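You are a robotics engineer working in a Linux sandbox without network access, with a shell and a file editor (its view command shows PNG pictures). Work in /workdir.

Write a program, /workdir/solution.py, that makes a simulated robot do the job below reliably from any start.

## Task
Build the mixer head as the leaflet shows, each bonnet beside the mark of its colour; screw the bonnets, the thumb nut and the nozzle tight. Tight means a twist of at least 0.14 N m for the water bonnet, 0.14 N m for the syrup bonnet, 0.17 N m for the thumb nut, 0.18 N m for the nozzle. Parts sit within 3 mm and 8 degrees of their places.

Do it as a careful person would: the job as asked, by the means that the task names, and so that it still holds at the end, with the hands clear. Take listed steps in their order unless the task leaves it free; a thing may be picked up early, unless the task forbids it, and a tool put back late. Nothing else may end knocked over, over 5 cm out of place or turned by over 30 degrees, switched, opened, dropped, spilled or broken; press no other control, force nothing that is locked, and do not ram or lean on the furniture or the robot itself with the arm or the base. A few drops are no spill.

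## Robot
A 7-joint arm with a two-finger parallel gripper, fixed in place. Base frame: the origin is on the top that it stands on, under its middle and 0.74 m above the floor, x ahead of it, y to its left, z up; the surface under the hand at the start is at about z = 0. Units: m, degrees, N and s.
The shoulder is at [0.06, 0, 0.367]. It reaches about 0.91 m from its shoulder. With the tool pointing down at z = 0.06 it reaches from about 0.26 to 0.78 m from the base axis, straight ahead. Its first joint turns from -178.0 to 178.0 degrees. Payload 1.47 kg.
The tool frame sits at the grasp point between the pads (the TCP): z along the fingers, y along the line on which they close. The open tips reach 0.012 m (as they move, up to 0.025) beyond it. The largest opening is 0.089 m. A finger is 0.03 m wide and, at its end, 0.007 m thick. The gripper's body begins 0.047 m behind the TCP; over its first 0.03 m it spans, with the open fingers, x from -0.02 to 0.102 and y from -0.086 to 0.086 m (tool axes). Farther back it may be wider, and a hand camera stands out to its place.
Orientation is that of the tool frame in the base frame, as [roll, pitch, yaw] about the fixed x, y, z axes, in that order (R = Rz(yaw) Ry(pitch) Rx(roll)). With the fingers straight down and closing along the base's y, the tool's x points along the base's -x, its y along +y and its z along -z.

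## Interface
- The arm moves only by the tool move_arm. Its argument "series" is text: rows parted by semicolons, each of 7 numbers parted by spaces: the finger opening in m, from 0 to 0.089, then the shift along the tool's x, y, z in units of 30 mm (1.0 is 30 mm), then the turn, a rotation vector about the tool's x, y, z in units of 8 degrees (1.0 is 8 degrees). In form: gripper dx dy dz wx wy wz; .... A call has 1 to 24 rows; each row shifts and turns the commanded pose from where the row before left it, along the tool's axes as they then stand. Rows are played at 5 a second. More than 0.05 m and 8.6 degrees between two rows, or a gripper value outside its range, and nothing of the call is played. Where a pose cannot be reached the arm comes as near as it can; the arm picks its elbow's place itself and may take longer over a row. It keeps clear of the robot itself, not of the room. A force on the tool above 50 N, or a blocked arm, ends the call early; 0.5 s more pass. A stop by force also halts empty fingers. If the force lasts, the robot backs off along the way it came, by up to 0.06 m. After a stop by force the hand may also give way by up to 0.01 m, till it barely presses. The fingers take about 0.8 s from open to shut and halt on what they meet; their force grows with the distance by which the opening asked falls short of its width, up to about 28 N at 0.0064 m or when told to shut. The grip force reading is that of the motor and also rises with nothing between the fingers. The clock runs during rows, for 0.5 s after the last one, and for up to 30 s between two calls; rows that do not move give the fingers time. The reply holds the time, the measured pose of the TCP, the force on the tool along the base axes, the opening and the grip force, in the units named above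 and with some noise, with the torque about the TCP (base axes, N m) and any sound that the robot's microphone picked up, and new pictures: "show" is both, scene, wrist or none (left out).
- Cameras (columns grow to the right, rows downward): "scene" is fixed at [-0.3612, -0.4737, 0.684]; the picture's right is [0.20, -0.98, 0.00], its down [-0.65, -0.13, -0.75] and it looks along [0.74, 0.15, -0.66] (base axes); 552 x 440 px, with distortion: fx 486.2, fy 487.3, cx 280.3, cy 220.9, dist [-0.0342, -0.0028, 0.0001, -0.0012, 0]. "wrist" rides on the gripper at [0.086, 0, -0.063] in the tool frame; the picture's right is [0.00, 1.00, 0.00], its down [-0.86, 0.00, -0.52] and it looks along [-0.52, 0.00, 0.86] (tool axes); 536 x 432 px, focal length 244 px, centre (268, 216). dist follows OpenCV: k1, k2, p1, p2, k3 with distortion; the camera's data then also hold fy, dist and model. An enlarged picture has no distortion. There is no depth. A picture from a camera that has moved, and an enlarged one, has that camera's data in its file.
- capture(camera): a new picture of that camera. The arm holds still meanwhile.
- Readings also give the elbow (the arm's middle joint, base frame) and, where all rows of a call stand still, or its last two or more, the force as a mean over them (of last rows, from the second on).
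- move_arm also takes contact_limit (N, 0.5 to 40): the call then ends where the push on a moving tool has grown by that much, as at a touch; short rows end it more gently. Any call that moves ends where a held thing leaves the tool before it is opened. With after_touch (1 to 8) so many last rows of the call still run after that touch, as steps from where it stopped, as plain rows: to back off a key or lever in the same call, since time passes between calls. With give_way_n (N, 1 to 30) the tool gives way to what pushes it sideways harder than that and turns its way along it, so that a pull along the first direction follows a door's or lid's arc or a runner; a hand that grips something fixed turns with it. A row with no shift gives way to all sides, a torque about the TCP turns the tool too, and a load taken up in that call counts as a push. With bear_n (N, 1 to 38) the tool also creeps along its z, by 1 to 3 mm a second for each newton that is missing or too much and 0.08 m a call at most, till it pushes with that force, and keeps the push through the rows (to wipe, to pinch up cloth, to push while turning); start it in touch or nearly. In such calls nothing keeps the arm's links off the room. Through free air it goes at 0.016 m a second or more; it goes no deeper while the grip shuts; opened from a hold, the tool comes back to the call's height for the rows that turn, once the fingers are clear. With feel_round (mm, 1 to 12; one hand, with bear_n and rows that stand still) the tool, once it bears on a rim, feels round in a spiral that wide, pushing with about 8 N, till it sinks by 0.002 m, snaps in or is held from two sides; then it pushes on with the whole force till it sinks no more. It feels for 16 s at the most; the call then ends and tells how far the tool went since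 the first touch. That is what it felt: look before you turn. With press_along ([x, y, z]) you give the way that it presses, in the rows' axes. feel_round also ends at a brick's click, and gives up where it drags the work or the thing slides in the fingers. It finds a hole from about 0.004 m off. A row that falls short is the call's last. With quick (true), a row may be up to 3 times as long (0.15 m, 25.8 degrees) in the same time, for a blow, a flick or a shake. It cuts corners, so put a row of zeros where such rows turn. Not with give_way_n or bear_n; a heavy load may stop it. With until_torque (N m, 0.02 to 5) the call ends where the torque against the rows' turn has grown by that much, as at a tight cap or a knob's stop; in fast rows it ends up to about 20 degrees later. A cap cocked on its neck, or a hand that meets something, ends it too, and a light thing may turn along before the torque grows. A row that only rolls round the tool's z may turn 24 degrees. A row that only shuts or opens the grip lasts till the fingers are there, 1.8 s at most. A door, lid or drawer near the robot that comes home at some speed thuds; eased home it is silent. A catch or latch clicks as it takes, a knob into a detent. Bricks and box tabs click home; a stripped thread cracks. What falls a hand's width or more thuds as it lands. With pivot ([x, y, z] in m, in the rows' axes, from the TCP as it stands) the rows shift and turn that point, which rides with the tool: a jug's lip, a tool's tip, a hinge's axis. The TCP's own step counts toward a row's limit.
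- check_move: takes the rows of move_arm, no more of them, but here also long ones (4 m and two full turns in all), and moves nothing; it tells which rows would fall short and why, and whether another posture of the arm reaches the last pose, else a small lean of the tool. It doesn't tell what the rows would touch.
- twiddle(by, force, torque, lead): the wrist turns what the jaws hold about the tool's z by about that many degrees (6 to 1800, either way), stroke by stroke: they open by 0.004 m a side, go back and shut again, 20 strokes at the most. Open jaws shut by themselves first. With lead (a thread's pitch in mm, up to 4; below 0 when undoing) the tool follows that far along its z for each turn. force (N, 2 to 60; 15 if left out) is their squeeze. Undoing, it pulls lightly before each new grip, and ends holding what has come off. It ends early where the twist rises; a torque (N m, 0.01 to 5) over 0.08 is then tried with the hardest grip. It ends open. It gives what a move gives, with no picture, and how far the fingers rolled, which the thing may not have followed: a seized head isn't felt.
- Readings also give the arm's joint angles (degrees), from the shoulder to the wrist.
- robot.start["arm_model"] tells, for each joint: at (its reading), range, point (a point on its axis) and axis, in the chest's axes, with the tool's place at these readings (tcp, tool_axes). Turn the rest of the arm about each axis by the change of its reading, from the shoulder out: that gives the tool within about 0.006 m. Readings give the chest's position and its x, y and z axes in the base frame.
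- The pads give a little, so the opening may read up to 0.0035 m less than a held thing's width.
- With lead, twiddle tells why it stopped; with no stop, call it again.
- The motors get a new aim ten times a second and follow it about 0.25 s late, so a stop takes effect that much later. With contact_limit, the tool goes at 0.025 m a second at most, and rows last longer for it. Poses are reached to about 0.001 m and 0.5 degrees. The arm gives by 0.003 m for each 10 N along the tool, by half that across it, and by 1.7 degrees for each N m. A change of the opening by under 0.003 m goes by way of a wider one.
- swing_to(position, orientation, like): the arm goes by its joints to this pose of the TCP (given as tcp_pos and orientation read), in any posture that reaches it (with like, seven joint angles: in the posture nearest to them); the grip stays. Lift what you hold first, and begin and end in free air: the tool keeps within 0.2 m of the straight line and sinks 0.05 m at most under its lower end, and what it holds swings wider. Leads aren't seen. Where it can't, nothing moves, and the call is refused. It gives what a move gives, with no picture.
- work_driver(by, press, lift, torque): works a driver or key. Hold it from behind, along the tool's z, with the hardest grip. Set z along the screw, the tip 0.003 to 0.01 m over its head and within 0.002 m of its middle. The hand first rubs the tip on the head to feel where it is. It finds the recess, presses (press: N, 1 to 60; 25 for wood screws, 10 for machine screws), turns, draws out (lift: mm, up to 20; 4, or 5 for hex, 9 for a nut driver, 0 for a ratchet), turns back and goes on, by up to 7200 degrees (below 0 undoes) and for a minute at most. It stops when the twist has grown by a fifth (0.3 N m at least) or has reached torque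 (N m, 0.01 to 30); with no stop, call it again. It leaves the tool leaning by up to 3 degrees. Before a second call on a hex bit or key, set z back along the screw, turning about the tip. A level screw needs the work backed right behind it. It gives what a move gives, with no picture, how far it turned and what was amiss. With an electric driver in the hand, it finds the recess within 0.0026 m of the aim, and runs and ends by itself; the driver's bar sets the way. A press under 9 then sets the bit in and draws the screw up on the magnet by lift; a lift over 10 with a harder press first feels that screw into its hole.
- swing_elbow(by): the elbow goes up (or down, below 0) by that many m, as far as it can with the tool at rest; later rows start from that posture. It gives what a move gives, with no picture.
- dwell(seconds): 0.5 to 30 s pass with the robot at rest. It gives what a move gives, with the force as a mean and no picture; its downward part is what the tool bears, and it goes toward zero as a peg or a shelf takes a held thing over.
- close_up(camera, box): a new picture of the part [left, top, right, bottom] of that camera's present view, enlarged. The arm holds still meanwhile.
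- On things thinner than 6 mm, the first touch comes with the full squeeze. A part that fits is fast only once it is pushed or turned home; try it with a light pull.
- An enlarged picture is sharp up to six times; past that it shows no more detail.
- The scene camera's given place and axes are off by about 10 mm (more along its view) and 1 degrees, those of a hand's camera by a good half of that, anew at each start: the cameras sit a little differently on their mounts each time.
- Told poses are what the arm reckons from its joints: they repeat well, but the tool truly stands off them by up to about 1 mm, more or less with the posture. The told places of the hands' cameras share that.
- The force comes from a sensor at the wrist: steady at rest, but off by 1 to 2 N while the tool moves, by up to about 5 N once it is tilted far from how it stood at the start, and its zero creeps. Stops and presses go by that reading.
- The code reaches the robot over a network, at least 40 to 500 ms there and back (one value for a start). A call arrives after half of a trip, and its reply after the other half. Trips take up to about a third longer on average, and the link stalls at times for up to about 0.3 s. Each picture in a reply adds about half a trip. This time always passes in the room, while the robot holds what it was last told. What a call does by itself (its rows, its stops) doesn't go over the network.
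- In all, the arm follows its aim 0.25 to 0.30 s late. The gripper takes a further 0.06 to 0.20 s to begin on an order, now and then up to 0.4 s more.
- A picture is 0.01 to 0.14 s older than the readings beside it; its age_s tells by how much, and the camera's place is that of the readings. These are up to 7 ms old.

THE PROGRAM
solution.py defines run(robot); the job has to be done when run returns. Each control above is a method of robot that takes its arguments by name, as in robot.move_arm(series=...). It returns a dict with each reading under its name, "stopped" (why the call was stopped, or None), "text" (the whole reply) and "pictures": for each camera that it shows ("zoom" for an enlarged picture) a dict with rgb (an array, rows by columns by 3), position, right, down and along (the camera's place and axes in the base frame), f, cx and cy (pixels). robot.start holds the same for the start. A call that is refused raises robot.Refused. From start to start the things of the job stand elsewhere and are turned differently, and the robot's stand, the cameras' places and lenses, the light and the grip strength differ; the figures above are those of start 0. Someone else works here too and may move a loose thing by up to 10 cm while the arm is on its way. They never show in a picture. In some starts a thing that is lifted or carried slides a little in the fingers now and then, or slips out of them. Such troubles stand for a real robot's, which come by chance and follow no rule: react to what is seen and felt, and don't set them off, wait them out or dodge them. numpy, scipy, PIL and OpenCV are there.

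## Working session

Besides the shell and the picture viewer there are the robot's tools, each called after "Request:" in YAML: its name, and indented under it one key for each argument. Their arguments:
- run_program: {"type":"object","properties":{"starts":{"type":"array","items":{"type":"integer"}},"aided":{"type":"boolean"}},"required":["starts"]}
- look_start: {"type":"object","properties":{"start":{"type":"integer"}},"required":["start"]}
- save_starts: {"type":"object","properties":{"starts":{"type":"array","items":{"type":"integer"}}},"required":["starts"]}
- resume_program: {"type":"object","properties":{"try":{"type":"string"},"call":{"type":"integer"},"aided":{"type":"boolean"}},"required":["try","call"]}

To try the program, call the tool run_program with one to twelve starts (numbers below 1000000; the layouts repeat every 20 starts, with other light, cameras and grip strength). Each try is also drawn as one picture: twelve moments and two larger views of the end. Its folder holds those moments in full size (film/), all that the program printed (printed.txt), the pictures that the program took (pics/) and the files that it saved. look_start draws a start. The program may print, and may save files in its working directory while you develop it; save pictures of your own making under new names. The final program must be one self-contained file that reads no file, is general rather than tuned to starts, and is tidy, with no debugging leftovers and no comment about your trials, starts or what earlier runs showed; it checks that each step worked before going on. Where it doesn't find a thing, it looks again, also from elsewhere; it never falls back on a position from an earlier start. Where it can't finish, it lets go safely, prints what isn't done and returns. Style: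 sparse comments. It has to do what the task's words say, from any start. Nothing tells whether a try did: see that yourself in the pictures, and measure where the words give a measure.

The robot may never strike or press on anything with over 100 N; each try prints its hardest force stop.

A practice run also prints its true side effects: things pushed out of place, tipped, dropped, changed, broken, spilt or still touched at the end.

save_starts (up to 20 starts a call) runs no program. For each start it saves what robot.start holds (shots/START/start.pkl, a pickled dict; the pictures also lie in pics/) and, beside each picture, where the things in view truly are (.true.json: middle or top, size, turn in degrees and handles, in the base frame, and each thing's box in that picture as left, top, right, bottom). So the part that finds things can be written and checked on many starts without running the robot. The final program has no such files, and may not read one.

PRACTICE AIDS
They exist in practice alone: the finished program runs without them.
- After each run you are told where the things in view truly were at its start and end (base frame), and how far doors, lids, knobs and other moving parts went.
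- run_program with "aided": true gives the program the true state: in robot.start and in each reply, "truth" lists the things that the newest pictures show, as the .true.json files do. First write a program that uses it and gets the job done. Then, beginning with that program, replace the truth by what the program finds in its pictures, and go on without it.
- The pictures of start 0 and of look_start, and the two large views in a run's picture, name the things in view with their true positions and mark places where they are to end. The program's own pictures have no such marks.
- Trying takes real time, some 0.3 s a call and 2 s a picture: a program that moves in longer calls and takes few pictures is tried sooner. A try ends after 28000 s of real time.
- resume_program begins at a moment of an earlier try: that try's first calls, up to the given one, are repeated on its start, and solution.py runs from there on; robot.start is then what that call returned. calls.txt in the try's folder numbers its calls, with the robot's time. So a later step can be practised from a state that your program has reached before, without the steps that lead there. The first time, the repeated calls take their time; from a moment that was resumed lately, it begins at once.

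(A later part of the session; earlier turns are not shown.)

```bash
cd /workdir && cat src/h_finder.py src/i_plan.py
```

```text
# ---------------------------------------------------------------- knowing where everything is

LEAD, SURE = 0.26, 0.56
BENCH_EDGE = -0.208
HOLE_FLOOR = 0.004


def overlaps(kind, pose, solids):
    return np.mean(clearance(apply(pose, kind.flesh)[:, None], 0, solids) < 2 * MM) > 0.25


def needed(kind):
    """The merit that a part has at the least in a close view."""
    return 0.28 if kind is SPRING else 0.38 if kind in PLAIN else 0.5


class Finder(Cell):
    def __init__(self, robot):
        super().__init__(robot)
        self.supports, self.holes, self.phantoms = [], [], []

    def find_body(self):
        for camera in ("wrist", "scene"):
            found = find_labels(View(self.robot.start["pictures"][camera]))
            if found:
                return found[1]
        here = self.arm.pose[:3, 3]
        for bearing, out in grid((0, 25, -25, 50, -50), (0.5, 0.4)):
            spot = about("z", heading(here) + bearing) @ [out, 0, 0]
            self.travel(self.sight(spot, 0.48, 10))
            found = find_labels(self.shoot(spot[None], 0.7))
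            if found:
                return found[1]
        raise Trouble("the valve body was not found")

    def calibrate(self):
        """Finds the body, and with it how the hand camera really sits; gives the views that it used."""
        self.body = self.find_body()
        self.furniture = [block(self.body, (-520, 520), (-250, 250), (0, 95)), wall(self.body)] + leaflet_zone(self.body)
        sign = np.sign(self.arm.joints[6]) or 1
        views = []
        for roll, distance, slant in ((135, 0.31, 12), (45, 0.26, 31), (-45, 0.24, 40), (-135, 0.27, 31),
                                      (0, 0.3, 10), (90, 0.33, 20), (-90, 0.33, 20)):
            middle = apply(self.body, np.array([0, 0, DECK * MM]))
            try:
                self.travel(self.sight(middle, distance, slant, roll=sign * roll))
            except Trouble:
                continue
            views.append(self.shoot(self.around(middle, 0.135 if views else 0.19)))
            found = find_labels(views[-1])
            if found and len(views) == 1:
                self.body = found[1]
            if len(views) >= 4 and self.refit(views):
                return views
        raise Trouble("the valve body could not be measured")

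    def refit(self, views):
        """Measures the camera's seat and the body's pose anew from those of the views that show the labels."""
        shown = [(view, found[0]) for view in views for found in [find_labels(view)] if found and gap(found[1], self.body) < 0.04]
        mount, body, miss = fit_mount(*zip(*shown), self.body) if len(shown) >= 4 else (None, None, np.inf)
        if miss < 0.6:
            self.mount, self.body = mount, body
            trace("calibrated", len(shown), mount[:3, 3] / MM, body[:2, 3] / MM, heading(body[:3, 0]), miss, mount=mount, body=body)
        for view in views:
            view.pose = view.told @ self.mount
        return miss < 0.6

    def views_of(self, spots, distance, slant, toward=None):
        """Wide views of the spots, as far as they can be had."""
        views = []
        for spot in spots:
            try:
                self.travel(self.sight(spot, distance, slant, toward))
                views.append(self.shoot(self.around(spot, 0.2)))
            except Trouble:
                continue
        trace("views", len(views), "of", len(spots), views=len(views))
        return views

    def survey(self, shift=0.0, slant=10, toward=None):
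        """Views of the whole bench."""
        spots = apply(self.body, grid(span(-0.38, 0.38, 0.19) + shift, (-0.1, 0.11), [0.02]))
        order = np.argsort(heading(spots - SHOULDER))
        order = order[::-1] if self.arm.joints[0] > heading(self.body[:3, 3]) else order
        return self.views_of(spots[order], 0.34, slant, toward)

    def furnish(self, views):
        """Finds the boards and the leaflet; tells whether all of them showed."""
        cues = [Cues(view, self.body[:3, 3]) for view in views]
        self.supports, self.holes, complete = body_solids(self.body)[:3], [], True
        for board, darkness in ((BLACK_BOARD, 0.2), (GREY_BOARD, -0.2)):
            score, pose = find_flat(board, cues, self.body, (-0.2, 0.2), span(0, 357.5, 2.5), darkness)
            trace("board", score, apply(inverse(self.body), pose[:3, 3]) / MM, board=pose)
            complete &= score > 0.22 + max(darkness, 0)
            if score > 0.22 + max(darkness, 0):
                self.supports += board.solids(pose)
                self.holes += [(apply(pose, np.array([x, y, 0]) * MM), r * MM) for x, y, r in board.holes]
        score, pose = find_flat(LEAFLET, cues, self.body, (0.13, 0.4), span(-30, 30, 1), 0)
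        trace("leaflet", score, apply(inverse(self.body), pose[:3, 3]) / MM, leaflet=pose)
        leaflet = LEAFLET.solids(pose) if score > 0.25 else leaflet_zone(self.body)
        self.furniture = self.supports + body_solids(self.body)[3:] + leaflet + [wall(self.body)]
        return complete and score > 0.25

    def ground(self, points, kind):
        """The points at the height at which a part would rest there."""
        points = points * [1, 1, 0]
        for solid in sorted(self.supports, key=lambda solid: solid.top):
            points[solid.distance(points * [1, 1, 0] + UP * (solid.top - MM)) < MM, 2] = solid.top
        for middle, radius in self.holes:
            play = radius - np.hypot(*kind.shape.hull[kind.shape.hull[:, 2] < 8 * MM, :2].T).max()
            if play > 0:
                points[np.linalg.norm((points - middle)[:, :2], axis=1) < play + 2 * MM, 2] = HOLE_FLOOR
        return points

    def locate(self, kind, cues, spot, reach, turns=None):
        """The best merit and pose of a part at rest near the spot."""
        turns = turns or kind.rests()
        for across in (span(-reach, reach, max(2 * MM, reach / 11)), span(-4 * MM, 4 * MM, MM)):
            places = self.ground(spot + grid(across, across, [0]), kind)
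            score, pose = best_pose(kind, cues, [(R, places + UP * kind.depth(R)) for R in turns])
            spot = apply(pose, kind.shape.middle)
            turns = [about("z", aside) @ pose[:3, :3] for aside in (0, -4, 4)]
        return score, pose

    def vacant(self, kind, pose):
        """Whether a part can be there, for all that is known of the other things."""
        solids = [solid for solid in self.solids() if solid not in self.supports or solid.top > 0.03]
        middle = apply(pose, kind.shape.middle)
        known = any(kind is sort and np.linalg.norm(middle - place) < 0.008 for sort, place in self.phantoms)
        return not known and not overlaps(kind, pose, solids)

    def missing(self, kinds=KINDS):
        return [kind for kind in kinds if sum(thing.kind is kind for thing in self.things) < kind.count]

    def candidates(self, kind, cues):
        """The most promising places for a part."""
        xs, ys = span(-0.56, 0.56, 0.005), span(BENCH_EDGE + 0.018, 0.32, 0.005)
        spots = self.ground(apply(self.body, grid(xs, ys, [0])), kind) + UP * min(kind.shape.height / 2, 1.3 * kind.shape.radius)
        total, weight = 0, 0.3
        for cue in cues:
            pixels = cue.project(spots)
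            total, weight = total + cue.inside(pixels) * sample(cue.promise(kind), pixels), weight + cue.inside(pixels)
        promise = (total / weight).reshape(len(xs), len(ys)).astype(np.float32)
        peaks = np.flatnonzero((promise == cv2.dilate(promise, np.ones((5, 5)))) & (promise > 3e-5))
        peaks = peaks[np.argsort(-promise.ravel()[peaks])]
        return spots[peaks[clearance(spots[peaks, None], 0, self.solids()) > 0]][:12 if kind in PLAIN else 7]

    def find(self, cues):
        """Adds the missing parts that the views show, the well-coloured ones first."""
        boards = [solid for solid in self.supports[3:]] + [drum(frame(p=middle), 0, 0, r / MM + 1, BOARD, BOARD + 1) for middle, r in self.holes]
        for group in (KINDS[:-4], KINDS[-4:-2], KINDS[-2:]):
            for cue in cues:
                cue.mask((boards if SPRING in group else []) + [solid for solid in self.solids() if solid not in boards])
            found = []
            for kind in self.missing(group):
                for spot in self.candidates(kind, cues):
                    shown = watchers(cues, spot, kind.shape.radius, self.solids())
                    if shown:
                        found.append((*self.locate(kind, shown, spot, max(0.022, kind.shape.radius) if kind in PLAIN else 0.014), kind, len(shown)))
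            for score, pose, kind, count in sorted(found, key=lambda entry: -entry[0]):
                if score > LEAD and self.missing([kind]) and self.vacant(kind, pose):
                    self.things.append(Thing(kind, pose, score > SURE))
                    trace("found", kind.name, score, count, self.things[-1].middle / MM, angle(pose[:3, 2], UP), kind=kind.name, pose=pose)

    def close_cues(self, thing, views):
        """Fine cues of a part, with the things that may stand before it."""
        screen = [solid for solid in self.solids([thing]) if solid.distance(thing.middle[None])[0] < 0.09 and solid.top > 0.013]
        return [Cues(view, thing.middle, FINE, screen) for view in views]

    def measure(self, thing, views):
        """The merit and the pose of a part in close views; it may have shifted, tipped over or be leaning on something."""
        kind, shape, cues = thing.kind, thing.kind.shape, self.close_cues(thing, views)
        rested, rest = self.locate(kind, cues, thing.middle, 0.012)
        spins = 12, 12, 6 * (abs(rest[2, 2]) < 0.9 or kind is YOKE)
        score, pose = max((climb(kind, cues, start, np.eye(3), (3, 3, 3), spins) for start in (rest, thing.pose)), key=lambda entry: entry[0])
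        if score < 1.15 * rested + 0.02:
            score, pose, slack = rested, rest, (1.5, 1.5, 0.2, 0.3, 0.3, 3)
        else:
            slack = 1.5, 1.5, 1.5, 3, 3, 3
        return score, pose if kind is SPRING else fit_pose(shape, pose, views, cues[0].screen, np.eye(3), slack)

    def close_views(self, thing):
        """Two close views of a part from different sides."""
        axis = thing.pose[:3, 2] * [1, 1, 0]
        toward, views = about("z", 30) @ axis if np.linalg.norm(axis) > 0.5 else None, []
        for _ in range(2):
            self.travel(self.sight(thing.middle, 0.2, 30, toward, thing=thing))
            views.append(self.shoot(self.around(thing.middle, thing.kind.size + 0.022)))
            toward = (thing.middle - views[-1].eye) * [1, 1, 0]
        return views

    def inspect(self, thing, strictness=0.8):
        """Measures a part from close by, and forgets it if it is not there; tells whether it is."""
        score, pose = self.measure(thing, self.close_views(thing))
        trace("inspect", thing.kind.name, score, (apply(pose, thing.kind.shape.middle) - thing.middle) / MM, "tilt", angle(pose[:3, 2], UP), "z", pose[2, 3] / MM, kind=thing.kind.name, pose=pose)
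        twins = [solid for other in self.things if other is not thing and other.kind is thing.kind for solid in other.solids()]
        thing.sure = score > needed(thing.kind) * strictness and not overlaps(thing.kind, pose, twins)
        if thing.sure:
            thing.pose = pose
        else:
            self.things.remove(thing)
            self.phantoms.append((thing.kind, thing.middle))
        return thing.sure

    def loose(self):
        return [thing for thing in self.things if not thing.fitted and thing is not self.held]

    def review(self, views, strictness=1.0):
        """Brings what is known up to date with wide views: doubts what does not show, and finds what is missing."""
        cues = [Cues(view, view.onto(view.middle, 0.02)) for view in views]
        for thing in self.loose():
            shown = watchers(cues, thing.middle, thing.kind.size, self.solids([thing]), least=0.95)
            if shown and climb(thing.kind, shown, thing.pose, np.eye(3), (3, 3, 0), (0, 0, 0), (1, 0.5))[0] < 0.55 * needed(thing.kind):
                trace("doubt", thing.kind.name)
                thing.sure = False
        for _ in range(5):
            if self.missing():
                self.find([Cues(view, view.onto(view.middle, 0.02)) for view in views])
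            if all([self.inspect(thing, strictness) for thing in self.loose() if not thing.sure]):
                break

    def hunt(self, kinds, near=None):
        """Looks for missing parts round a place, then over the whole bench from one side after another."""
        searches = [] if near is None else [lambda: self.views_of([near], 0.32, 8) + self.views_of([near], 0.34, 28, near - SHOULDER)]
        searches += [lambda: self.survey(0.05), lambda: self.survey(0.0, 28, -self.body[:3, 1]), lambda: self.survey(-0.05, 28, self.body[:3, 1])]
        for search, strictness in zip(searches, (1, 0.9, 0.8, 0.8)):
            if self.missing(kinds):
                trace("hunt", [kind.name for kind in self.missing()])
                self.phantoms = []
                self.review(search(), strictness)

    def explore(self):
        """Finds the body, the boards, the leaflet and the parts."""
        close, views = self.calibrate(), self.survey()
        self.refit(close + views)
        if not self.furnish(views):
            views += self.survey(0.08, 20)
            self.furnish(views)
        self.review(views)
        self.hunt(KINDS)


# ---------------------------------------------------------------- choosing grips

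GAP = 0.005
LIFT = 0.06
LEANS = (0, 15, -15, 30, -30, 45, -45, 60, -60, 75, -75, 90, -90, 110, -110, 130, -130)


def pad_share(kind, grips):
    """How much of the part's gripping band lies on the pads, as a share of what is enough, and how far off their middle."""
    p = apply(inverse(grips), kind.band) / MM
    x, back = np.abs(p[..., 0]), tip_depth(kind.width) / MM - p[..., 2]
    on = (np.hypot(np.maximum(x - 10, 0), np.maximum(4.3 - back, 0)) < 4) & (back < 38)
    return np.minimum(on.mean(1) / kind.enough, 1), np.abs((p[..., 0] * on).sum(1)) / np.maximum(on.sum(1), 1)


def grips_of(kind, lean):
    """Tool poses in the part's frame, the fingers leaning by so many degrees from its axis, and a cost for each."""
    R = DOWN @ about("y", lean)
    depths = span(-16, 30, 1) if lean else np.r_[span(-12, 0, 1), span(0.3, 3.3, 0.5), span(4, 30, 1)]
    offsets = np.array([0, 4, 8, 12, 17] + [22, 27] * isinstance(kind.shape, Plate))
    across, deep = grid(np.r_[offsets, -offsets[1:]], depths).T * MM
    grips = frame(R, kind.band.mean(0) - np.stack([across, 0 * deep, tip_depth(kind.width) - deep], 1) @ R.T)
    share, aside = pad_share(kind, grips)
    balls = hand_balls(kind.width + 4 * MM)
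    good = (share > 0.35) & (clearance(apply(grips, balls[:, :3]), balls[:, 3], kind.shape.solids(np.eye(4))) > MM / 2)
    cost = 8 * (1 - share) ** 2 + 2 * (1 - share) + (aside / 9) ** 2 + (abs(lean) / 40) ** 2 + 0.3 * bool(lean) + np.abs(deep)
    order = np.flatnonzero(good)[np.argsort(cost[good], kind="stable")]
    return grips[order], cost[order]


def spun(shape, poses):
    """All the poses that differ from these only by a spin that does not matter."""
    return np.concatenate([pose @ frame(about("z", shape.spins)) for pose in poses])


class Stop:
    """A pose of the hand at a part or at its place, with the way straight out of it."""

    def __init__(self, cost, tool, part, way):
        self.cost, self.tool, self.part, self.way = cost, tool, part, way


class Planner(Finder):
    def __init__(self, robot):
        super().__init__(robot)
        self.spoilt, self.crowded = [], []

    def strain(self, tools, thing):
        """A cost for having the hand at these poses, round the part; infinite where it cannot be."""
        cost = np.full(len(tools), np.inf)
        joints, reached = posture(tools)
        live = np.flatnonzero(reached)
        for opening, arm in ((thing.kind.width + 2 * GAP, True), (thing.kind.width, False)):
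            if len(live):
                room = self.room(tools[live], hand_balls(opening), but=[thing], joints=joints[live] if arm else None, limit=3 * MM)
                live, room = live[room > 0.55 * MM], room[room > 0.55 * MM]
        if len(live):
            tools, joints = tools[live], joints[live]
            above = self.room(moved(tools, 6 * MM * UP), hand_balls(thing.kind.width + 2 * GAP), [thing], joints, 6 * MM)
            margin = np.minimum(joints - JOINT_LOW, JOINT_HIGH - joints).min(1)
            cost[live] = (1.2 * (1 - room / (3 * MM)) ** 2 + 4 * (1 - above / (6 * MM)) ** 2 + 6 * tools[:, 2, 1] ** 2
                          + np.maximum(1 - margin / 20, 0) + (joints[:, 4] / 90) ** 2 + (joints[:, 6] / 400) ** 2)
            for tool in self.spoilt:
                turned = Rotation.from_matrix(tool[:3, :3].T @ tools[:, :3, :3]).magnitude()
                cost[live] += 4 * (turned < 0.5) * (np.linalg.norm(tools[:, :3, 3] - tool[:3, 3], axis=1) < 0.03)
        return cost

    def way_out(self, tool, part, thing, rise):
        """A free straight way for the hand and the part; straight up by rise from a seat."""
        back = -tool[:3, 2]
        ways = [UP * rise] if rise else [LIFT * unit(way) for way in (UP, UP + back, back + 0.2 * UP) if unit(way)[2] > 0.2]
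        steps = np.linspace(0, 1, 13)
        for way in ways:
            tools = np.array([moved(tool, step * way) for step in steps])
            joints, reached = posture(tools)
            if reached.all() and np.abs(np.diff(joints, axis=0)).max() < 8:
                balls = hand_balls(thing.kind.width + 2 * GAP)
                own = clearance(apply(tools, balls[:, :3]), balls[:, 3], thing.kind.shape.solids(part))
                room = np.minimum(own, self.room(tools, balls, [thing], joints))
                load = thing.balls(inverse(tool) @ part)
                free = np.ones(1) if rise else clearance(apply(tools, load[:, :3]), 0, self.solids([thing]))
                if room.min() >= min(room[0] - 0.1 * MM, 2 * MM) and free.min() >= min(free[0] - MM, MM):
                    return way
        return None

    def possible(self, thing, parts, grips):
        """A quick test, by reach and by a few points of the hand, of which grips may serve at one of the part's poses."""
        tools = spun(thing.kind.shape, parts)[None] @ grips[:, None]
        ends = [grips[:, 2, 3].argmin(), 0, grips[:, 2, 3].argmax()]
        tools = tools[:, posture(tools[ends])[1].reshape(3, -1).any(0)]
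        if not tools.size:
            return np.zeros(len(grips), bool)
        balls = hand_balls(thing.kind.width)
        balls = balls[(balls[:, 3] > 0.02) | (np.abs(np.abs(balls[:, 0]) - 13.9 * MM) < 1e-5)]
        points = apply(tools.reshape(-1, 4, 4), balls[:, :3])
        room = np.minimum(clearance(points, balls[:, 3], self.solids([thing]), MM), (points[..., 2] - balls[:, 3]).min(1))
        return (room > MM / 2).reshape(len(grips), -1).any(1)

    def stops(self, thing, parts, grips, rise=0):
        """For each grip a lower bound of its cost at any of the part's poses, and a function that gives its best stop."""
        parts = spun(thing.kind.shape, parts)
        tools = parts[None] @ grips[:, None]
        costs = self.strain(tools.reshape(-1, 4, 4), thing).reshape(len(grips), -1)

        def best(i):
            for j in np.argsort(costs[i])[:6]:
                way = self.way_out(tools[i, j], parts[j], thing, rise) if costs[i, j] < np.inf else None
                if way is not None:
                    return Stop(costs[i, j], tools[i, j], parts[j], way)
            return None

        return costs.min(1), best

    def transfer(self, thing, targets, rise=0):
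        """The best grip that serves both where the part is and at a target: the stop at the part, and the whole cost."""
        shape = thing.kind.shape
        sources = [thing.pose] + [turned_over(shape, thing.pose)] * thing.kind.two_way
        sources = [levelled(shape, source) for source in sources]
        choice, least = None, np.inf
        for lean in LEANS:
            grips, costs = grips_of(thing.kind, lean)
            if len(grips) and costs[0] + 0.5 < least:
                live = self.possible(thing, sources, grips)
                live[live] = live.any() and self.possible(thing, targets, grips[live])
                for batch in np.array_split(np.flatnonzero(live), live.sum() // 12 + 1)[:6]:
                    if len(batch) and costs[batch[0]] + 0.5 < least:
                        taking, take = self.stops(thing, sources, grips[batch])
                        putting, put = self.stops(thing, targets, grips[batch], rise)
                        bounds = costs[batch] + taking + putting
                        for k in np.argsort(bounds)[:4]:
                            first = take(k) if bounds[k] < least else None
                            second = first and put(k)
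                            if second and costs[batch[k]] + first.cost + second.cost < least:
                                choice, least = first, costs[batch[k]] + first.cost + second.cost
        return choice, least

    def free_spots(self, thing):
        """Places on the bare bench with room round them, the handiest first."""
        spots = apply(self.body, grid(span(-0.42, 0.42, 0.015), span(-0.17, 0.17, 0.015), [0]))
        room = clearance(spots[:, None] + [[0, 0, 0.01], [0, 0, 0.09]], 0, self.solids([thing]), 0.09) - thing.kind.shape.radius
        out = np.linalg.norm((spots - SHOULDER)[:, :2], axis=1)
        cost = -room / 0.02 + ((out - 0.45) / 0.13) ** 4 + np.linalg.norm(spots - self.body[:3, 3], axis=1) / 0.3
        cost += 3 * (np.linalg.norm((spots - thing.middle)[:, :2], axis=1) < 0.04)
        cost += sum(20 * (np.linalg.norm((spots - place)[:, :2], axis=1) < 0.07) for place in self.crowded)
        chosen = []
        for spot in spots[room > 0.012][np.argsort(cost[room > 0.012])]:
            if len(chosen) < 4 and all(np.linalg.norm(spot - other) > 0.08 for other in chosen):
                chosen.append(spot)
        return chosen

    def resting(self, thing, spot, upright):
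        """The part standing at a spot, or lying there with its top toward the robot."""
        shape = thing.kind.shape
        if upright or isinstance(shape, Plate):
            return [flat(*spot[:2], yaw) for yaw in ((0, 45, 90, 135) if isinstance(shape, Plate) else (0,))]
        turns = [about("z", heading(SHOULDER - spot) + aside) @ about("y", 90) for aside in (0, 50, -50)]
        return [frame(R, spot + UP * shape.radius - R @ shape.middle) for R in turns]

    def seating(self, seat):
        """The pose at which a part is let go at its seat, and how far above that it hovers."""
        height = seat.rest + seat.drop
        return [seat.pose(height)], (max(seat.entry + 9, 64) - height) * MM

    def plan(self, thing, seat):
        """The stop at which to take the part, and where to put it down on the way: None where it goes straight in."""
        direct, least = (None, np.inf) if seat is None else self.transfer(thing, *self.seating(seat))
        best = direct, None
        for upright, extra in ((True, 4), (False, 9)):
            for spot in self.free_spots(thing) if least > extra + 2 else ():
                targets = self.resting(thing, spot, upright)
                stop, cost = self.transfer(thing, targets)
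                if cost + extra < least:
                    best, least = (stop, targets), cost + extra
                if cost < 5:
                    break
        trace("plan", thing.kind.name, least, best[0] and angle(best[0].tool[:3, 2], -best[0].part[:3, 2]), best[1] and "park %.0f" % angle(best[1][0][:3, 2], UP))
        return best
```

```bash
cd /workdir && cat src/j_job.py; cat dev/rec.py dev/build.py dev/load.py dev/tr.py dev/t14.py
```

```text
# ---------------------------------------------------------------- handling the parts

STROKE = 220


class Handler(Planner):
    def __init__(self, robot):
        super().__init__(robot)
        self.exit = None

    def withdraw(self):
        """Goes back along the way by which the hand came down."""
        if self.exit is not None:
            (hover, way), self.exit = self.exit, None
            self.heed(self.arm.line(moved(self.arm.pose, way * max((hover - self.arm.pose[:3, 3]) @ way, 0)), step=0.012))

    def dip(self, goal, way):
        """Eases down to the goal and notes the way back; gives how far short it ended."""
        self.exit = goal[:3, 3] + way, unit(way)
        return self.arm.ease(goal)

    def holds(self):
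        return self.held is not None and self.arm.opening > 0.4 * self.held.kind.width

    def take(self, thing, stop):
        arm, kind, shape = self.arm, thing.kind, thing.kind.shape
        arm.set_grip(kind.width + 2 * GAP)
        self.travel(moved(stop.tool, stop.way))
        view = self.shoot(self.around(thing.middle, kind.size + 0.016))
        cues = self.close_cues(thing, [view])
        score, part = climb(kind, cues, stop.part, np.eye(3), (6, 6, 0), (0, 0, 0))
        if kind is not SPRING:
            part = fit_pose(shape, part, [view], cues[0].screen, np.eye(3), (2, 2, 0.01, 0.01, 0.01, 0.05))
        trace("hover", kind.name, score, (part - stop.part)[:3, 3] / MM, kind=kind.name, pose=part)
        if score < 0.7 * needed(kind) or gap(part, stop.part) > 4 * MM:
            raise Trouble(f"the {kind.name} is not where it was")
        tool = part @ inverse(stop.part) @ stop.tool
        self.heed(arm.line(moved(tool, 0.9 * stop.way)))
        self.spoilt.append(tool)
        if self.dip(tool, stop.way) > 3 * MM:
            raise Trouble(f"the hand met something on its way to the {kind.name}")
        arm.set_grip(kind.width - 0.01)
        trace("shut", (arm.opening - kind.width) / MM, (arm.pose - tool)[:3, 3] / MM, np.array(arm.state["wrist_force"]))
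        if not -2.5 * MM < arm.opening - kind.width < 1.5 * MM:
            arm.set_grip(kind.width + 2 * GAP)
            raise Trouble(f"the fingers did not close on the {kind.name} as they should")
        self.spoilt.pop()
        held = inverse(arm.pose) @ part
        squared = held[:3, 0] if kind is YOKE else held[:3, 2]
        R = swing_onto(squared, squared * [1, 0, 1]) @ held[:3, :3]
        thing.in_hand = frame(R, apply(held, shape.middle) * [1, 0, 1] - R @ shape.middle)
        self.held, arm.grip = thing, 0.0
        self.withdraw()

    def check_hold(self):
        """Measures how the part sits between the fingers; gives the view, and whether the part has slid."""
        thing, kind, shape = self.held, self.held.kind, self.held.kind.shape
        if not self.holds():
            raise Trouble(f"the {kind.name} has left the fingers")
        thing.pose = self.arm.pose @ thing.in_hand
        view = self.shoot(np.vstack([self.around(point, 0.014) for point in apply(thing.pose, shape.hull)]))
        cues, axes, expected = [Cues(view, thing.middle, FINE)], view.tool[:3, :3], view.tool @ thing.in_hand
        near, _ = climb(kind, cues, expected, axes, (0.8, 0.5, 0), (0, 0, 0))
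        far, pose = climb(kind, cues, expected, axes, (12, 0, 14), (0, 24, 0))
        far, pose = climb(kind, cues, pose, axes, (1, 0.5, 2), (0, 3, 0))
        slid = far > 1.12 * near + 0.03
        if not slid:
            pose = expected
        if kind is not SPRING:
            pose = fit_pose(shape, pose, [view], [], axes, (1, 0.7, 1, 0.01, 2, 0.01) if slid else (1, 0.7, 0.01, 0.01, 0.01, 0.01))
        trace("hold", kind.name, near, far, "SLID" * int(slid), (apply(pose, shape.middle) - thing.middle) @ axes / MM, angle(pose[:3, 2], expected[:3, 2]), "open", self.arm.opening / MM, kind=kind.name, pose=pose)
        thing.in_hand, thing.pose = inverse(view.tool) @ pose, pose
        return view, slid

    def stop_at(self, targets, rise=0, lifts=(0, 2, 4, 6)):
        """The best stop for the held part at one of the targets, or a little above; or None."""
        for lift in lifts:
            raised = [moved(target, lift * MM * UP) for target in targets]
            stop = self.stops(self.held, raised, inverse(self.held.in_hand)[None], rise and rise - lift * MM)[1](0)
            if stop:
                return stop
        return None

    def carry(self, targets, rise=0):
        """Brings the held part over one of the targets; gives the stop and a view of the part, or None."""
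        self.check_hold()
        for _ in range(3):
            stop = self.stop_at(targets, rise)
            if stop is None:
                break
            self.travel(moved(stop.tool, stop.way))
            view, slid = self.check_hold()
            if not slid:
                return stop, view
        return None

    def aligned(self, target):
        """The hand's pose, turned as little as may be, that puts the held part at the target."""
        part = self.arm.pose @ self.held.in_hand
        R = swing_onto(part[:3, 2], target[:3, 2]) @ part[:3, :3]
        if self.held.kind is YOKE:
            R = about("z", (heading(target[:3, 0]) - heading(R[:, 0]) + 90) % 180 - 90) @ R
        return frame(R, target[:3, 3]) @ inverse(self.held.in_hand)

    def let_go(self):
        thing = self.held
        thing.pose, self.held = self.arm.pose @ thing.in_hand, None
        self.arm.set_grip(thing.kind.width + 2 * GAP)
        self.withdraw()

    def parking(self):
        """Places on the bench for the part as it is held; standing if that can be."""
        thing, kind = self.held, self.held.kind
        spots = self.free_spots(thing)
        for turns, lift in ((None, 0), (kind.rests()[::3], 0), (kind.rests()[::3], 0.01), (kind.rests()[::3], 0.02)):
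            for spot in spots:
                targets = self.resting(thing, spot, True) if turns is None else [
                    frame(R, spot + UP * (kind.depth(R) + lift) - R @ kind.shape.middle) for R in turns]
                if self.stop_at(targets, lifts=(0, 3)):
                    return targets
        raise Trouble(f"there is no room to put the {kind.name} down")

    def park(self, targets=None):
        """Puts the held part down on the bench."""
        thing = self.held
        carried = targets and self.carry(targets) or self.carry(self.parking())
        if not carried:
            raise Trouble(f"the {thing.kind.name} could not be put down")
        stop = carried[0]
        goal = moved(self.aligned(stop.part), -MM * UP)
        self.heed(self.arm.line(moved(goal, 0.9 * stop.way)))
        short = self.dip(goal, stop.way)
        trace("parked", thing.kind.name, short / MM, kind=thing.kind.name, pose=stop.part)
        if short > 6 * MM:
            self.crowded.append(stop.part[:3, 3])
            raise Trouble("the place on the bench is not free")
        self.let_go()

    def foot(self, seat):
        """The height of the held part's foot over the body, in mm."""
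        return (inverse(seat.body) @ self.arm.pose @ self.held.in_hand)[2, 3] / MM

    def look_at_body(self, seat, views):
        """Measures the body anew from where the hand is now."""
        views = views + [self.shoot(self.around(seat.pose(SOCKET_TOP)[:3, 3], 0.075))]
        solids = [solid for thing in self.things for solid in thing.solids()]
        body = fit_pose(VALVE, self.body, views, solids, np.eye(3), (1, 1, 0.7, 0.01, 0.01, 0.15))
        trace("body", (apply(body, UP * 0.05) - apply(self.body, UP * 0.05)) / MM, kind="body", pose=body)
        seat.body = body if gap(body, self.body) < 3 * MM else self.body

    def insert(self, seat):
        """Sets the held part into its seat and lets go; tells whether the grip allowed that."""
        arm, thing = self.arm, self.held
        targets, rise = self.seating(seat)
        carried = self.carry(targets, rise)
        if not carried:
            return False
        stop, view = carried
        depth = seat.rest + seat.drop + (stop.part - targets[0])[2, 3] / MM
        self.look_at_body(seat, [view])
        self.heed(arm.line(self.aligned(seat.pose(seat.entry + 6)), step=0.008))
        seat.thing, goal = thing, self.aligned(seat.pose(depth - (depth < seat.rest + 0.5)))
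        self.exit = goal[:3, 3] + UP * max(0.06, rise + 0.01), UP
        for _ in range(3):
            arm.line(goal, step=0.0015, contact_limit=5)
            trace("sunk", self.foot(seat), "of", depth, np.array(arm.state["wrist_force"]))
            if not self.holds() or self.foot(seat) < depth + 2.2:
                break
            arm.play(arm.still(3), bear_n=8, feel_round=3, press_along=(-UP @ arm.pose[:3, :3]).tolist())
            trace("felt", self.foot(seat), (arm.pose - goal)[:2, 3] / MM, np.array(arm.state["wrist_force"]), arm.state["text"][arm.state["text"].find("chest axes"):].split("\n")[1:])
            goal = moved(arm.pose, UP * (goal - arm.pose)[2, 3])
            if self.foot(seat) < depth + 2.2:
                break
        if not self.holds() or self.foot(seat) > depth + 2.2:
            raise Trouble(f"the {thing.kind.name} would not go in")
        self.let_go()
        return True

    def height_at(self, seat, views):
        """How high the part's foot is on its seat, in mm; infinite where it is askew or does not show."""
        thing, kind = seat.thing, seat.kind
        cues = self.close_cues(thing, views)
        steps = grid(span(-1, 1, 0.5), span(-1, 1, 0.5), [0]) * MM
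        poses = [seat.pose(height) for height in np.arange(seat.home - 4, seat.entry + 4)]
        score, pose = best_pose(kind, cues, [(T[:3, :3], apply(T, kind.shape.middle) + steps) for T in poses])
        askew, leaning = climb(kind, cues, pose, np.eye(3), (4, 4, 4), (12, 12, 0), (1, 0.5))
        if askew > 1.2 * score + 0.05:
            pose = leaning
        trace("seated", kind.name, score, askew, apply(inverse(seat.pose(0)), pose[:3, 3]) / MM, angle(pose[:3, 2], UP), kind=kind.name, pose=pose)
        if max(score, askew) < 0.6 * needed(kind):
            return np.inf
        thing.pose, foot = pose, apply(inverse(seat.pose(0)), pose[:3, 3]) / MM
        return foot[2] if np.hypot(*foot[:2]) < 2.5 and angle(pose[:3, 2], UP) < 6 else np.inf

    def sits(self, seat, height, play, here=True):
        """Whether the part is on its seat no higher than that, seen from here or else from two sides."""
        thing = seat.thing
        thing.pose = seat.pose(height)
        if here and self.height_at(seat, [self.shoot(self.around(thing.middle, thing.kind.size + 0.025))]) < height + play:
            return True
        thing.pose = seat.pose(height)
        return self.height_at(seat, self.close_views(thing)) < height + play

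    def spin(self, seat, degrees, torque):
        """Turns a part on its thread stroke by stroke; tells whether the twist stopped it."""
        arm, thread, width, way = self.arm, seat.thread, seat.kind.width, np.sign(degrees)
        foot = np.clip(seat.thing.pose[2, 3] / MM, seat.home, thread.start)
        tools = seat.pose(thread.tips) @ frame(about("z", span(0, 355, 5)) @ DOWN, UP * tip_depth(width))
        tool = tools[np.abs(posture(tools)[0][:, 6] + way * STROKE / 2).argmin()]
        rise = UP * (seat.kind.shape.height + 0.015 - thread.tips * MM)
        arm.set_grip(width + 2 * GAP)
        self.travel(moved(tool, foot * MM * UP + rise))
        self.look_at_body(seat, [])
        tool[:2, 3] = seat.pose(0)[:2, 3]
        wound, stopped = arm.joints[6], None
        for _ in range(int(abs(degrees) / STROKE) + 1):
            if self.dip(moved(tool, foot * MM * UP), rise + 0.03 * UP) > 3 * MM:
                raise Trouble(f"the hand met something at the {seat.kind.name}")
            stopped = arm.call("twiddle", by=way * STROKE, lead=way * thread.pitch, torque=torque)
            trace("twiddle", arm.state.get("fingers rolled"), "z", (arm.pose - tool)[2, 3] / MM, arm.joints, arm.opening / MM)
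            arm.set_grip(width + 0.008)
            if stopped:
                break
            foot = np.clip(foot - way * STROKE / 360 * thread.pitch, seat.home, thread.start)
            back = wound - arm.joints[6]
            self.heed(arm.roll(back + (heading(arm.pose[:3, 0]) - heading(tool[:3, 0]) - back + 180) % 360 - 180))
        self.withdraw()
        return bool(stopped) and "twist" in stopped

    def tighten(self, seat):
        thread = seat.thread
        length = 360 * (thread.start - seat.home) / thread.pitch
        stopped = self.spin(seat, length + 720, 1.6 * thread.torque)
        home = self.sits(seat, seat.home, 2.2)
        if home and not stopped:
            stopped = self.spin(seat, 360, 1.25 * thread.torque)
        if stopped and not home:
            self.spin(seat, -length, 3 * thread.torque)
        seat.done = stopped and home
        if not seat.done:
            seat.thing.fitted = False
            raise Trouble(f"the {seat.kind.name} did not come tight")


# ---------------------------------------------------------------- the job

class Builder(Handler):
    def fetch(self, seat):
        """Takes a part for the seat; stands it up first, or moves a neighbour aside, where no grip serves."""
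        things = [thing for thing in self.loose() if thing.kind is seat.kind]
        if not things:
            self.hunt([seat.kind])
            if not any(thing.kind is seat.kind for thing in self.loose()):
                raise Lacking(f"no {seat.kind.name} was found")
            return
        thing = min(things, key=lambda thing: thing.failures + gap(thing.pose, seat.pose(0)))
        if not self.look_over(thing):
            return
        thing.failures += 1
        stop, targets = self.plan(thing, seat)
        if stop is None:
            others = sorted(self.loose(), key=lambda other: np.linalg.norm(other.middle - thing.middle))[1:4]
            for other in others:
                if np.linalg.norm(other.middle - thing.middle) < 0.13 and self.plan(other, None)[0] and self.look_over(other):
                    thing, (stop, targets) = other, self.plan(other, None)
                    break
        if stop is None:
            raise Trouble(f"no grip was found for the {seat.kind.name}")
        self.take(thing, stop)
        thing.failures = 0
        if targets:
            self.park(targets)

    def look_over(self, thing):
        """Measures a part and checks on its neighbours; tells whether it is still there."""
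        place, absent = thing.middle, self.missing()
        if self.inspect(thing):
            self.review([self.shoot(self.around(thing.middle, 0.16))])
        self.hunt([kind for kind in self.missing() if kind not in absent], place)
        return thing in self.things

    def advance(self, seat):
        """Brings a step one stage nearer to its end."""
        if self.held:
            thing = self.held
            thing.failures += 1
            if thing.kind is not seat.kind or thing.failures > 2 or not self.insert(seat):
                seat.thing = None
                return self.park()
            thing.fitted = self.sits(seat, seat.rest, 5.5 if seat.thread else 3)
        elif seat.thing and not seat.thing.fitted:
            seat.thing.fitted = self.sits(seat, seat.rest, 5.5 if seat.thread else 3, here=False)
        elif seat.thing:
            return self.tighten(seat)
        else:
            return self.fetch(seat)
        if seat.thing.fitted:
            seat.done = seat.thread is None
        else:
            thing, seat.thing = seat.thing, None
            self.look_over(thing)

    def recover(self, seat):
        """After a mishap: clears the hand, and finds a part that has slipped out."""
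        self.arm.play(self.arm.still(2))
        lost = self.held if self.held and not self.holds() else None
        if lost:
            lost.pose, self.held = self.arm.pose @ lost.in_hand, None
        self.withdraw()
        if lost:
            self.arm.set_grip(FULL_OPEN)
            over = lost.kind is seat.kind and np.linalg.norm((lost.middle - seat.pose(0)[:3, 3])[:2]) < 0.015
            seat.thing = lost if over else None
            if not over:
                self.things.remove(lost)
                self.hunt([lost.kind], lost.middle * [1, 1, 0])

    def fill(self, seat):
        """Does one step of the leaflet; tells whether that worked."""
        seat.body, mishap = self.body, False
        for _ in range(24):
            try:
                if mishap:
                    mishap = False
                    self.recover(seat)
                self.advance(seat)
            except Trouble as trouble:
                trace("TROUBLE", seat.kind.name, trouble)
                mishap = True
            if seat.done:
                break
        return seat.done

    def stand_clear(self):
        """Puts down what the hand may still hold, and lifts it clear."""
        for action in (self.withdraw, lambda: self.holds() and self.park(), self.withdraw,
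                       lambda: self.travel(self.sight(self.body[:3, 3], 0.36, 15))):
            try:
                action()
            except Trouble as trouble:
                print("While clearing up:", trouble)


def run(robot):
    builder, steps = Builder(robot), seats()
    try:
        builder.explore()
        for seat in steps:
            trace("=====", seat.kind.name)
            if not builder.fill(seat):
                break
    except (Trouble, Lacking) as trouble:
        print("Stopped:", trouble)
    if builder.body is not None:
        builder.stand_clear()
    undone = [seat.kind.name for seat in steps if not seat.done]
    print("Not done: " + ", ".join(undone) if undone else "The mixer head is built and tight.")
import pickle as _pk, time as _tm, traceback as _tb
_LOG=[]; _TXT=[]
def trace(*a,**k):
    with np.printoptions(precision=2,suppress=True,linewidth=250):
        _TXT.append('[%d p%d %.0fs] '%(_Rec.calls,_Rec.pics,_Rec.t)+' '.join(('%.2f'%x if isinstance(x,float) else str(x)) for x in a))
    if k: _LOG.append(('data',a[0],k,_Rec.pics))
class _Rec:
    calls=0; pics=0; t=0.0
    def __init__(s,r): s._r=r; s.start=r.start; s.Refused=r.Refused; _LOG.append(('start',{k:v for k,v in r.start.items() if k!='pictures'}))
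    def __getattr__(s,n):
        def f(**k):
            t=_tm.time(); _Rec.calls+=1
            try: r=getattr(s._r,n)(**k)
            except s.Refused as e: _LOG.append(('refused',n,k,str(e))); trace('REFUSED',n,e); raise
            if r.get('pictures'): _Rec.pics+=1
            _Rec.t=r.get('time_s',_Rec.t); s.truth=r.get('truth',getattr(s,'truth',None))
            _LOG.append(('call',n,k,{a:b for a,b in r.items() if a!='pictures'},{c:{a:b for a,b in p.items() if a!='rgb'} for c,p in (r.get('pictures') or {}).items()},_Rec.pics,_tm.time()-t))
            if r.get('stopped'): trace('   stop:',r['stopped'][:150])
            return r
        return f
_run=run
def run(robot):
    t=_tm.time(); c=_tm.process_time()
    try: _run(_Rec(robot))
    except Exception: trace(_tb.format_exc()); print(_tb.format_exc()[-600:])
    finally:
        print('real %.0f cpu %.0f pics %d'%(_tm.time()-t,_tm.process_time()-c,_Rec.pics))
        _pk.dump(_LOG,open('log.pkl','wb')); open('trace.txt','w').write('\n'.join(_TXT)+'\n')
import sys,glob,os
os.chdir('/workdir')
# usage: build.py [final] [extra files...]
args=sys.argv[1:]; final='final' in args
s=''.join(open(f).read() for f in sorted(glob.glob('src/*.py')))
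if final:
    s=''.join(l for l in s.splitlines(True) if not l.strip().startswith('trace('))
else:
    for f in args: s+='\n'+open(f).read()
    s+='\n'+open('dev/rec.py').read()
open('solution.py','w').write(s)
open('dev/sol.py','w').write(''.join(open(f).read() for f in sorted(glob.glob('src/*.py')))+'\ndef trace(*a,**k):\n    if VERBOSE: print(*a)\nVERBOSE=False\n')
import pickle,cv2,numpy as np,glob,json
from sol import *
from sheet import sheet
np.set_printoptions(precision=2,suppress=True,linewidth=220)
class Run:
    def __init__(s,name):
        s.dir=f'/workdir/runs/{name}'; s.log=pickle.load(open(s.dir+'/log.pkl','rb')); s.start=s.log[0][1]
        s.data=[l for l in s.log if l[0]=='data']; s.meta={}; op=s.start['opening']; s.state={}
        st=s.start; s.files=[f for f in sorted(glob.glob(s.dir+'/pics/*.png'),key=lambda f:int(f.split('/')[-1].split('_')[0])) if not f.split('/')[-1].startswith('000_')]
        for l in s.log:
            if l[0]=='call':
                if 'opening' in l[3]: st=l[3]
                if l[4]: s.meta[l[5]]=list(l[4].items())[0]; s.state[l[5]]=st
        c=[d for d in s.data if d[1]=='calibrated']
        if c: s.mount,s.body,s.ncal=c[-1][2]['mount'],c[-1][2]['body'],c[-1][3]
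        else: s.mount=np.eye(4)
        j=json.load(open(s.dir+'/pics/000_wrist.json')); p0={k:np.array(v) if isinstance(v,list) else v for k,v in j.items()}
        T=frame(Rotation.from_euler('xyz',s.start['orientation'],degrees=True).as_matrix(),s.start['tcp_pos']); s.seat0=inverse(T)@camera_pose(p0)
    def picture(s,i):
        cam,p=s.meta[i]; p=dict(p); p['rgb']=cv2.imread(s.files[i-1])[:,:,::-1].copy(); return p
    def view(s,i):
        p=s.picture(i); tool=camera_pose(p)@inverse(s.seat0); v=View(p,s.mount,finger_solids(tool,s.state[i]['opening'])); v.tool=tool; return v
def dots(v,pts,scale=1,col=(0,255,0),im=None):
    if im is None: im=cv2.resize(v.rgb,None,fx=scale,fy=scale,interpolation=cv2.INTER_CUBIC)
    for u in v.project(pts):
        q=((u+.5)*scale-.5).round().astype(int); cv2.circle(im,(int(q[0]),int(q[1])),1,col,-1)
    return im
"""odd events of runs: tr.py 013 [start]"""
import sys,glob,re
def nums(s): return [float(x) for x in re.findall(r'-?\d+\.?\d*',s)]
for d in sorted(glob.glob('/workdir/runs/%s_start%s'%(sys.argv[1],sys.argv[2] if len(sys.argv)>2 else '*'))):
    out=[]; felt=0; last=''; rep=0
    for l in open(d+'/trace.txt'):
        m=re.match(r'\[(\d+) p(\d+) (\d+)s\] (.*)',l)
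        if not m: out.append(l.rstrip()[:150]); continue
        t=m[4]; w=t.split()[0]; n=nums(t); odd=False
        if w in('TROUBLE','doubt','hunt','parked') or 'SLID' in t: odd=True
        if w=='felt': felt+=1; odd=n[0]>depth+2.2; t=t[:45]
        if w=='sunk': depth=n[1]
        if w=='inspect': odd=n[0]<(.36 if 'spring' in t else .48) or max(map(abs,n[1:4]))>4
        if w=='plan': odd='inf' in t or n[0]>6
        if w=='stop:': odd=not any(x in t for x in('changed by as much','sank and bears','rose to the torque'))
        if w=='seated': odd=n[-1]>3 or n[0]<.35
        if w=='views': odd=n[0]<n[1]
        if w=='calibrated': odd=n[-1]>.3
        if odd:
            t=re.sub(r'\s+',' ',t)[:125]
            if t==last: rep+=1
            else: out.append('%s/p%s %s'%(m[1],m[2],t))
            last=t
    print('##',d.split('/')[-1],'felt',felt); print('\n'.join(out[:int(sys.argv[3]) if len(sys.argv)>3 else 14]))
from load import *
pose=lambda p,o: frame(Rotation.from_euler('xyz',o,degrees=True).as_matrix(),p)
rv=lambda R: Rotation.from_matrix(R).as_rotvec(degrees=True)
for n in ('013_start9','013_start4','013_start11'):
    r=Run(n); cmd=None; S=[]; calls=[l for l in r.log if l[0]=='call']
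    for i,l in enumerate(calls):
        if l[1]=='swing_to': cmd=pose(l[2]['position'],l[2]['orientation']); how='swing'
        elif l[1]=='move_arm' and cmd is not None:
            if l[3]['stopped'] or 'bear_n' in l[2]: cmd=None
            else:
                for row in l[2]['series'].split(';'):
                    v=np.array(row.split(),float); cmd=cmd@frame(turn(np.radians(8*v[4:])),v[1:4]*.03)
                how='rows'
        elif l[1]=='twiddle': cmd=None
        if 'tcp_pos' in l[3]: T=pose(l[3]['tcp_pos'],l[3]['orientation'])
        if l[4] and cmd is not None and calls[i-1][1]!='close_up': S.append((how,cmd,T,camera_pose(list(l[4].values())[0])))
    N=frame(Rotation.from_matrix([ (inverse(s[2])@s[3])[:3,:3] for s in S]).mean().as_matrix(),[.0861,0,-.0631])
    print(n,'mean axes',N[:3,2].round(4),N[:3,0].round(4))
    for how in ('swing','rows'):
        L=[s for s in S if s[0]==how]
        for name,f in (('cam-cmd',lambda s:(s[3]@inverse(N),s[1])),('read-cmd',lambda s:(s[2],s[1])),('cam-read',lambda s:(s[3]@inverse(N),s[2]))):
            D=np.array([[*(a-b)[:3,3]/MM,*rv(a[:3,:3]@b[:3,:3].T)] for a,b in map(f,L)]); print('  ',how,len(L),name,D.mean(0),D.std(0))
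```

```bash
cd /workdir/dev && OMP_NUM_THREADS=1 timeout 200 python3 t14.py; cat ed.py; cat ../runs/013_start11/pics/000_wrist.json; grep -E "body|hold|sunk|felt|hover|shut" ../runs/013_start11/trace.txt | cut -c1-170 | head -60
```

```text
013_start9 mean axes [-0.52  0.    0.86] [ 0.  1. -0.]
   swing 38 cam-cmd [ 0.02 -0.38  0.02  0.02 -0.02  0.01] [0.29 0.32 0.3  0.12 0.12 0.1 ]
   swing 38 read-cmd [-0.1   0.03  0.07 -0.01 -0.   -0.  ] [0.34 0.32 0.32 0.13 0.14 0.13]
   swing 38 cam-read [ 0.12 -0.4  -0.05  0.03 -0.01  0.01] [0.23 0.2  0.2  0.04 0.08 0.08]
   rows 52 cam-cmd [-0.07 -0.4   0.07  0.07 -0.04  0.  ] [0.36 0.2  0.28 0.09 0.04 0.07]
   rows 52 read-cmd [-0.15 -0.06  0.06  0.05 -0.03  0.01] [0.35 0.24 0.32 0.1  0.05 0.08]
   rows 52 cam-read [ 0.08 -0.34  0.01  0.02 -0.01 -0.01] [0.2  0.16 0.17 0.02 0.02 0.03]
013_start4 mean axes [-0.52  0.    0.86] [ 0.  1. -0.]
   swing 67 cam-cmd [-0.43 -0.19 -0.   -0.    0.15 -0.03] [0.31 0.33 0.34 0.11 0.12 0.11]
   swing 67 read-cmd [ 0.04  0.    0.05  0.01  0.02 -0.03] [0.32 0.33 0.35 0.13 0.14 0.13]
   swing 67 cam-read [-0.46 -0.19 -0.06 -0.01  0.13  0.  ] [0.26 0.25 0.29 0.07 0.06 0.07]
   rows 60 cam-cmd [-0.46 -0.16  0.1  -0.03  0.08  0.01] [0.39 0.31 0.45 0.09 0.09 0.11]
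   rows 60 read-cmd [-0.02  0.11  0.13  0.01 -0.    0.  ] [0.34 0.33 0.48 0.09 0.09 0.12]
   rows 60 cam-read [-0.44 -0.27 -0.04 -0.03  0.08  0.  ] [0.2  0.23 0.25 0.04 0.04 0.04]
013_start11 mean axes [-0.52 -0.    0.86] [0. 1. 0.]
   swing 54 cam-cmd [ 0.31 -0.18 -0.09  0.02  0.07 -0.02] [0.38 0.32 0.33 0.12 0.12 0.12]
   swing 54 read-cmd [ 0.01  0.23 -0.11 -0.02  0.01 -0.01] [0.4  0.36 0.38 0.14 0.12 0.13]
   swing 54 cam-read [ 0.31 -0.41  0.02  0.04  0.06 -0.  ] [0.32 0.28 0.35 0.08 0.07 0.08]
   rows 47 cam-cmd [ 0.21 -0.21 -0.04  0.03  0.04  0.02] [0.31 0.26 0.34 0.08 0.07 0.09]
   rows 47 read-cmd [-0.12  0.16 -0.05  0.   -0.01  0.02] [0.3  0.31 0.36 0.09 0.08 0.1 ]
   rows 47 cam-read [ 0.33 -0.37  0.01  0.02  0.05 -0.  ] [0.2  0.28 0.35 0.05 0.04 0.04]
def sub(f,*pairs):
    f='/workdir/src/'+f; s=open(f).read()
    for a,b in pairs:
        assert s.count(a)==1,(f,a,s.count(a))
        s=s.replace(a,b)
    open(f,'w').write(s)
{"position": [0.2863, 0.1563, 0.406], "right": [-0.0029, 1.0, 0.0007], "down": [0.8566, 0.0021, 0.516], "along": [0.516, 0.0022, -0.8566], "f": 244.3, "cx": 268.0, "cy": 216.0, "age_s": 0.026}[42 p20 90s] hover sleeve 0.69 [ 0.01 -0.6   0.  ]
[46 p20 98s] shut -0.00 [-0.38 -0.25  0.06] [-0.1 -0.1  0. ]
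[48 p21 100s] hold sleeve 0.51 0.42  [-0.29  0.57 -1.13] 0.00 open 18.00
[53 p22 108s] hold sleeve 0.46 0.44  [ 0.07  0.82 -0.12] 0.00 open 18.00
[54 p23 108s] body [ 0.8  -0.27  0.59]
[56 p23 113s] sunk 49.79 of 28.00 [-0.1  0.1  0.4]
[57 p23 121s] felt 27.80 [-2.1  -0.14] [ 0.1 -0.2  1.3] ['stopped in row 3: it sank and bears again, or is held from two sides; the commanded pose is now the measured one
[70 p28 142s] hover sleeve 0.69 [ 0.   -0.03  0.  ]
[74 p28 150s] shut -0.30 [0.5  0.03 0.94] [-0.2  0.4 -0.2]
[76 p29 152s] hold sleeve 0.61 0.39  [-0.1  -0.32 -1.13] 0.00 open 17.70
[80 p30 161s] hold sleeve 0.48 0.44  [ 0.39  0.5  -0.32] 0.00 open 17.70
[81 p31 161s] body [ 0.37 -0.15  0.24]
[83 p31 166s] sunk 49.99 of 28.00 [-0.3  0.3  0.1]
[84 p31 170s] felt 28.40 [-0.07  0.16] [-0.2  0.3  0.3] ['stopped in row 3: it sank and bears again, or is held from two sides; the commanded pose is now the measured one
[95 p36 190s] hover piston 0.85 [ 0.26 -0.43  0.  ]
[99 p36 198s] shut -0.30 [0.23 0.42 0.25] [0.  0.1 0. ]
[101 p37 200s] hold piston 0.67 0.35  [ 0.47  0.42 -0.85] 0.00 open 15.70
[105 p38 207s] hold piston 0.62 0.32  [0.23 0.83 0.1 ] 0.00 open 15.70
[106 p39 207s] body [ 0.62 -0.31  0.7 ]
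[108 p39 216s] sunk 38.31 of 38.00 [ 0.1 -0.1 -0.1]
[119 p44 236s] hover piston 0.83 [ 0.04 -0.3   0.  ]
[123 p44 245s] shut -0.10 [-0.08  0.04 -0.04] [ 0.1 -0.1  0. ]
[125 p45 247s] hold piston 0.65 0.41  [ 0.36  0.53 -0.08] 0.00 open 15.90
[129 p46 254s] hold piston 0.58 0.40  [0.07 0.85 0.09] 0.00 open 15.90
[130 p47 254s] body [ 0.49 -0.19  0.4 ]
[132 p47 262s] sunk 38.10 of 38.00 [ 0.   0.6 -0.3]
[145 p52 282s] hover spring 0.60 [0. 1. 0.]
[149 p52 290s] shut 0.50 [-0.04  0.1  -0.02] [-0.2  0.  -0.2]
[151 p53 293s] hold spring 0.42 0.47  [ 0.26  0.94 -0.16] 0.00 open 14.50
[154 p54 299s] hold spring 0.41 0.47  [ 0.06  0.92 -0.2 ] 0.00 open 14.50
[155 p55 299s] body [ 0.45 -0.01  0.53]
[157 p55 305s] sunk 70.67 of 71.30 [-0.4  0.   0.8]
[170 p60 326s] hover spring 0.60 [0.5 0.  0. ]
[174 p60 334s] shut 0.50 [ 0.06  0.53 -0.12] [-0.4  0.2 -0.2]
[176 p61 337s] hold spring 0.46 0.44  [0.5  0.85 0.25] 0.00 open 14.50
[180 p62 343s] hold spring 0.35 0.38  [-0.19  0.65  0.17] 0.00 open 14.50
[181 p63 343s] body [ 0.41 -0.11  0.29]
[183 p63 349s] sunk 70.81 of 71.30 [ 0.   0.1 -0.2]
[194 p68 368s] hover water bonnet 0.72 [-0.09 -0.19  0.  ]
[198 p68 377s] shut -0.50 [ 0.09  0.37 -0.34] [-0.4  0.2 -0.1]
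[200 p69 379s] hold water bonnet 0.55 0.36  [0.08 0.52 0.1 ] 0.00 open 32.50
[204 p70 385s] hold water bonnet 0.61 0.32  [0.12 0.59 0.11] 0.00 open 32.50
[205 p71 385s] body [ 0.33 -0.14  0.78]
[208 p71 397s] sunk 44.21 of 45.20 [-2.  -1.4 -0.2]
[214 p73 407s] body [ 0.35 -0.19 -0.05]
[244 p78 510s] hover syrup bonnet 0.90 [ 0.09 -0.14 -0.  ]
[248 p78 519s] shut -0.20 [-0.25  0.23 -0.12] [-0.1  0.1 -0.2]
[250 p79 521s] hold syrup bonnet 0.68 0.33  [-0.07  0.72 -0.93] 0.00 open 32.80
[254 p80 526s] hold syrup bonnet 0.63 0.51  [-0.3   0.72  0.34] 0.00 open 32.80
[255 p81 526s] body [ 0.58 -0.08  0.35]
[258 p81 538s] sunk 45.22 of 45.20 [ 0.   0.3 -0.4]
[264 p83 548s] body [0.22 0.04 0.26]
[296 p88 655s] hover coil 0.95 [-0.08 -0.45  0.  ]
[300 p88 663s] shut -0.70 [-0.21  0.31 -0.2 ] [ 0.3  0.1 -0.6]
[302 p89 665s] hold coil 0.70 0.69  [-0.53  0.64  0.02] 0.00 open 31.30
[306 p90 671s] hold coil 0.76 0.74  [ 0.05  1.11 -0.23] 0.00 open 31.30
[307 p91 671s] body [ 0.27 -0.42  0.75]
[309 p91 676s] sunk 77.24 of 40.00 [-0.4 -0.2 -1.2]
[310 p91 688s] felt 39.14 [-0.84 -0.37] [-0.1  1.3 -0.2] ['stopped in row 3: it sank and bears again, or is held from two sides; the commanded pose is now the measured on
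[324 p96 712s] hover coil 0.96 [ 0.54 -0.44  0.  ]
```

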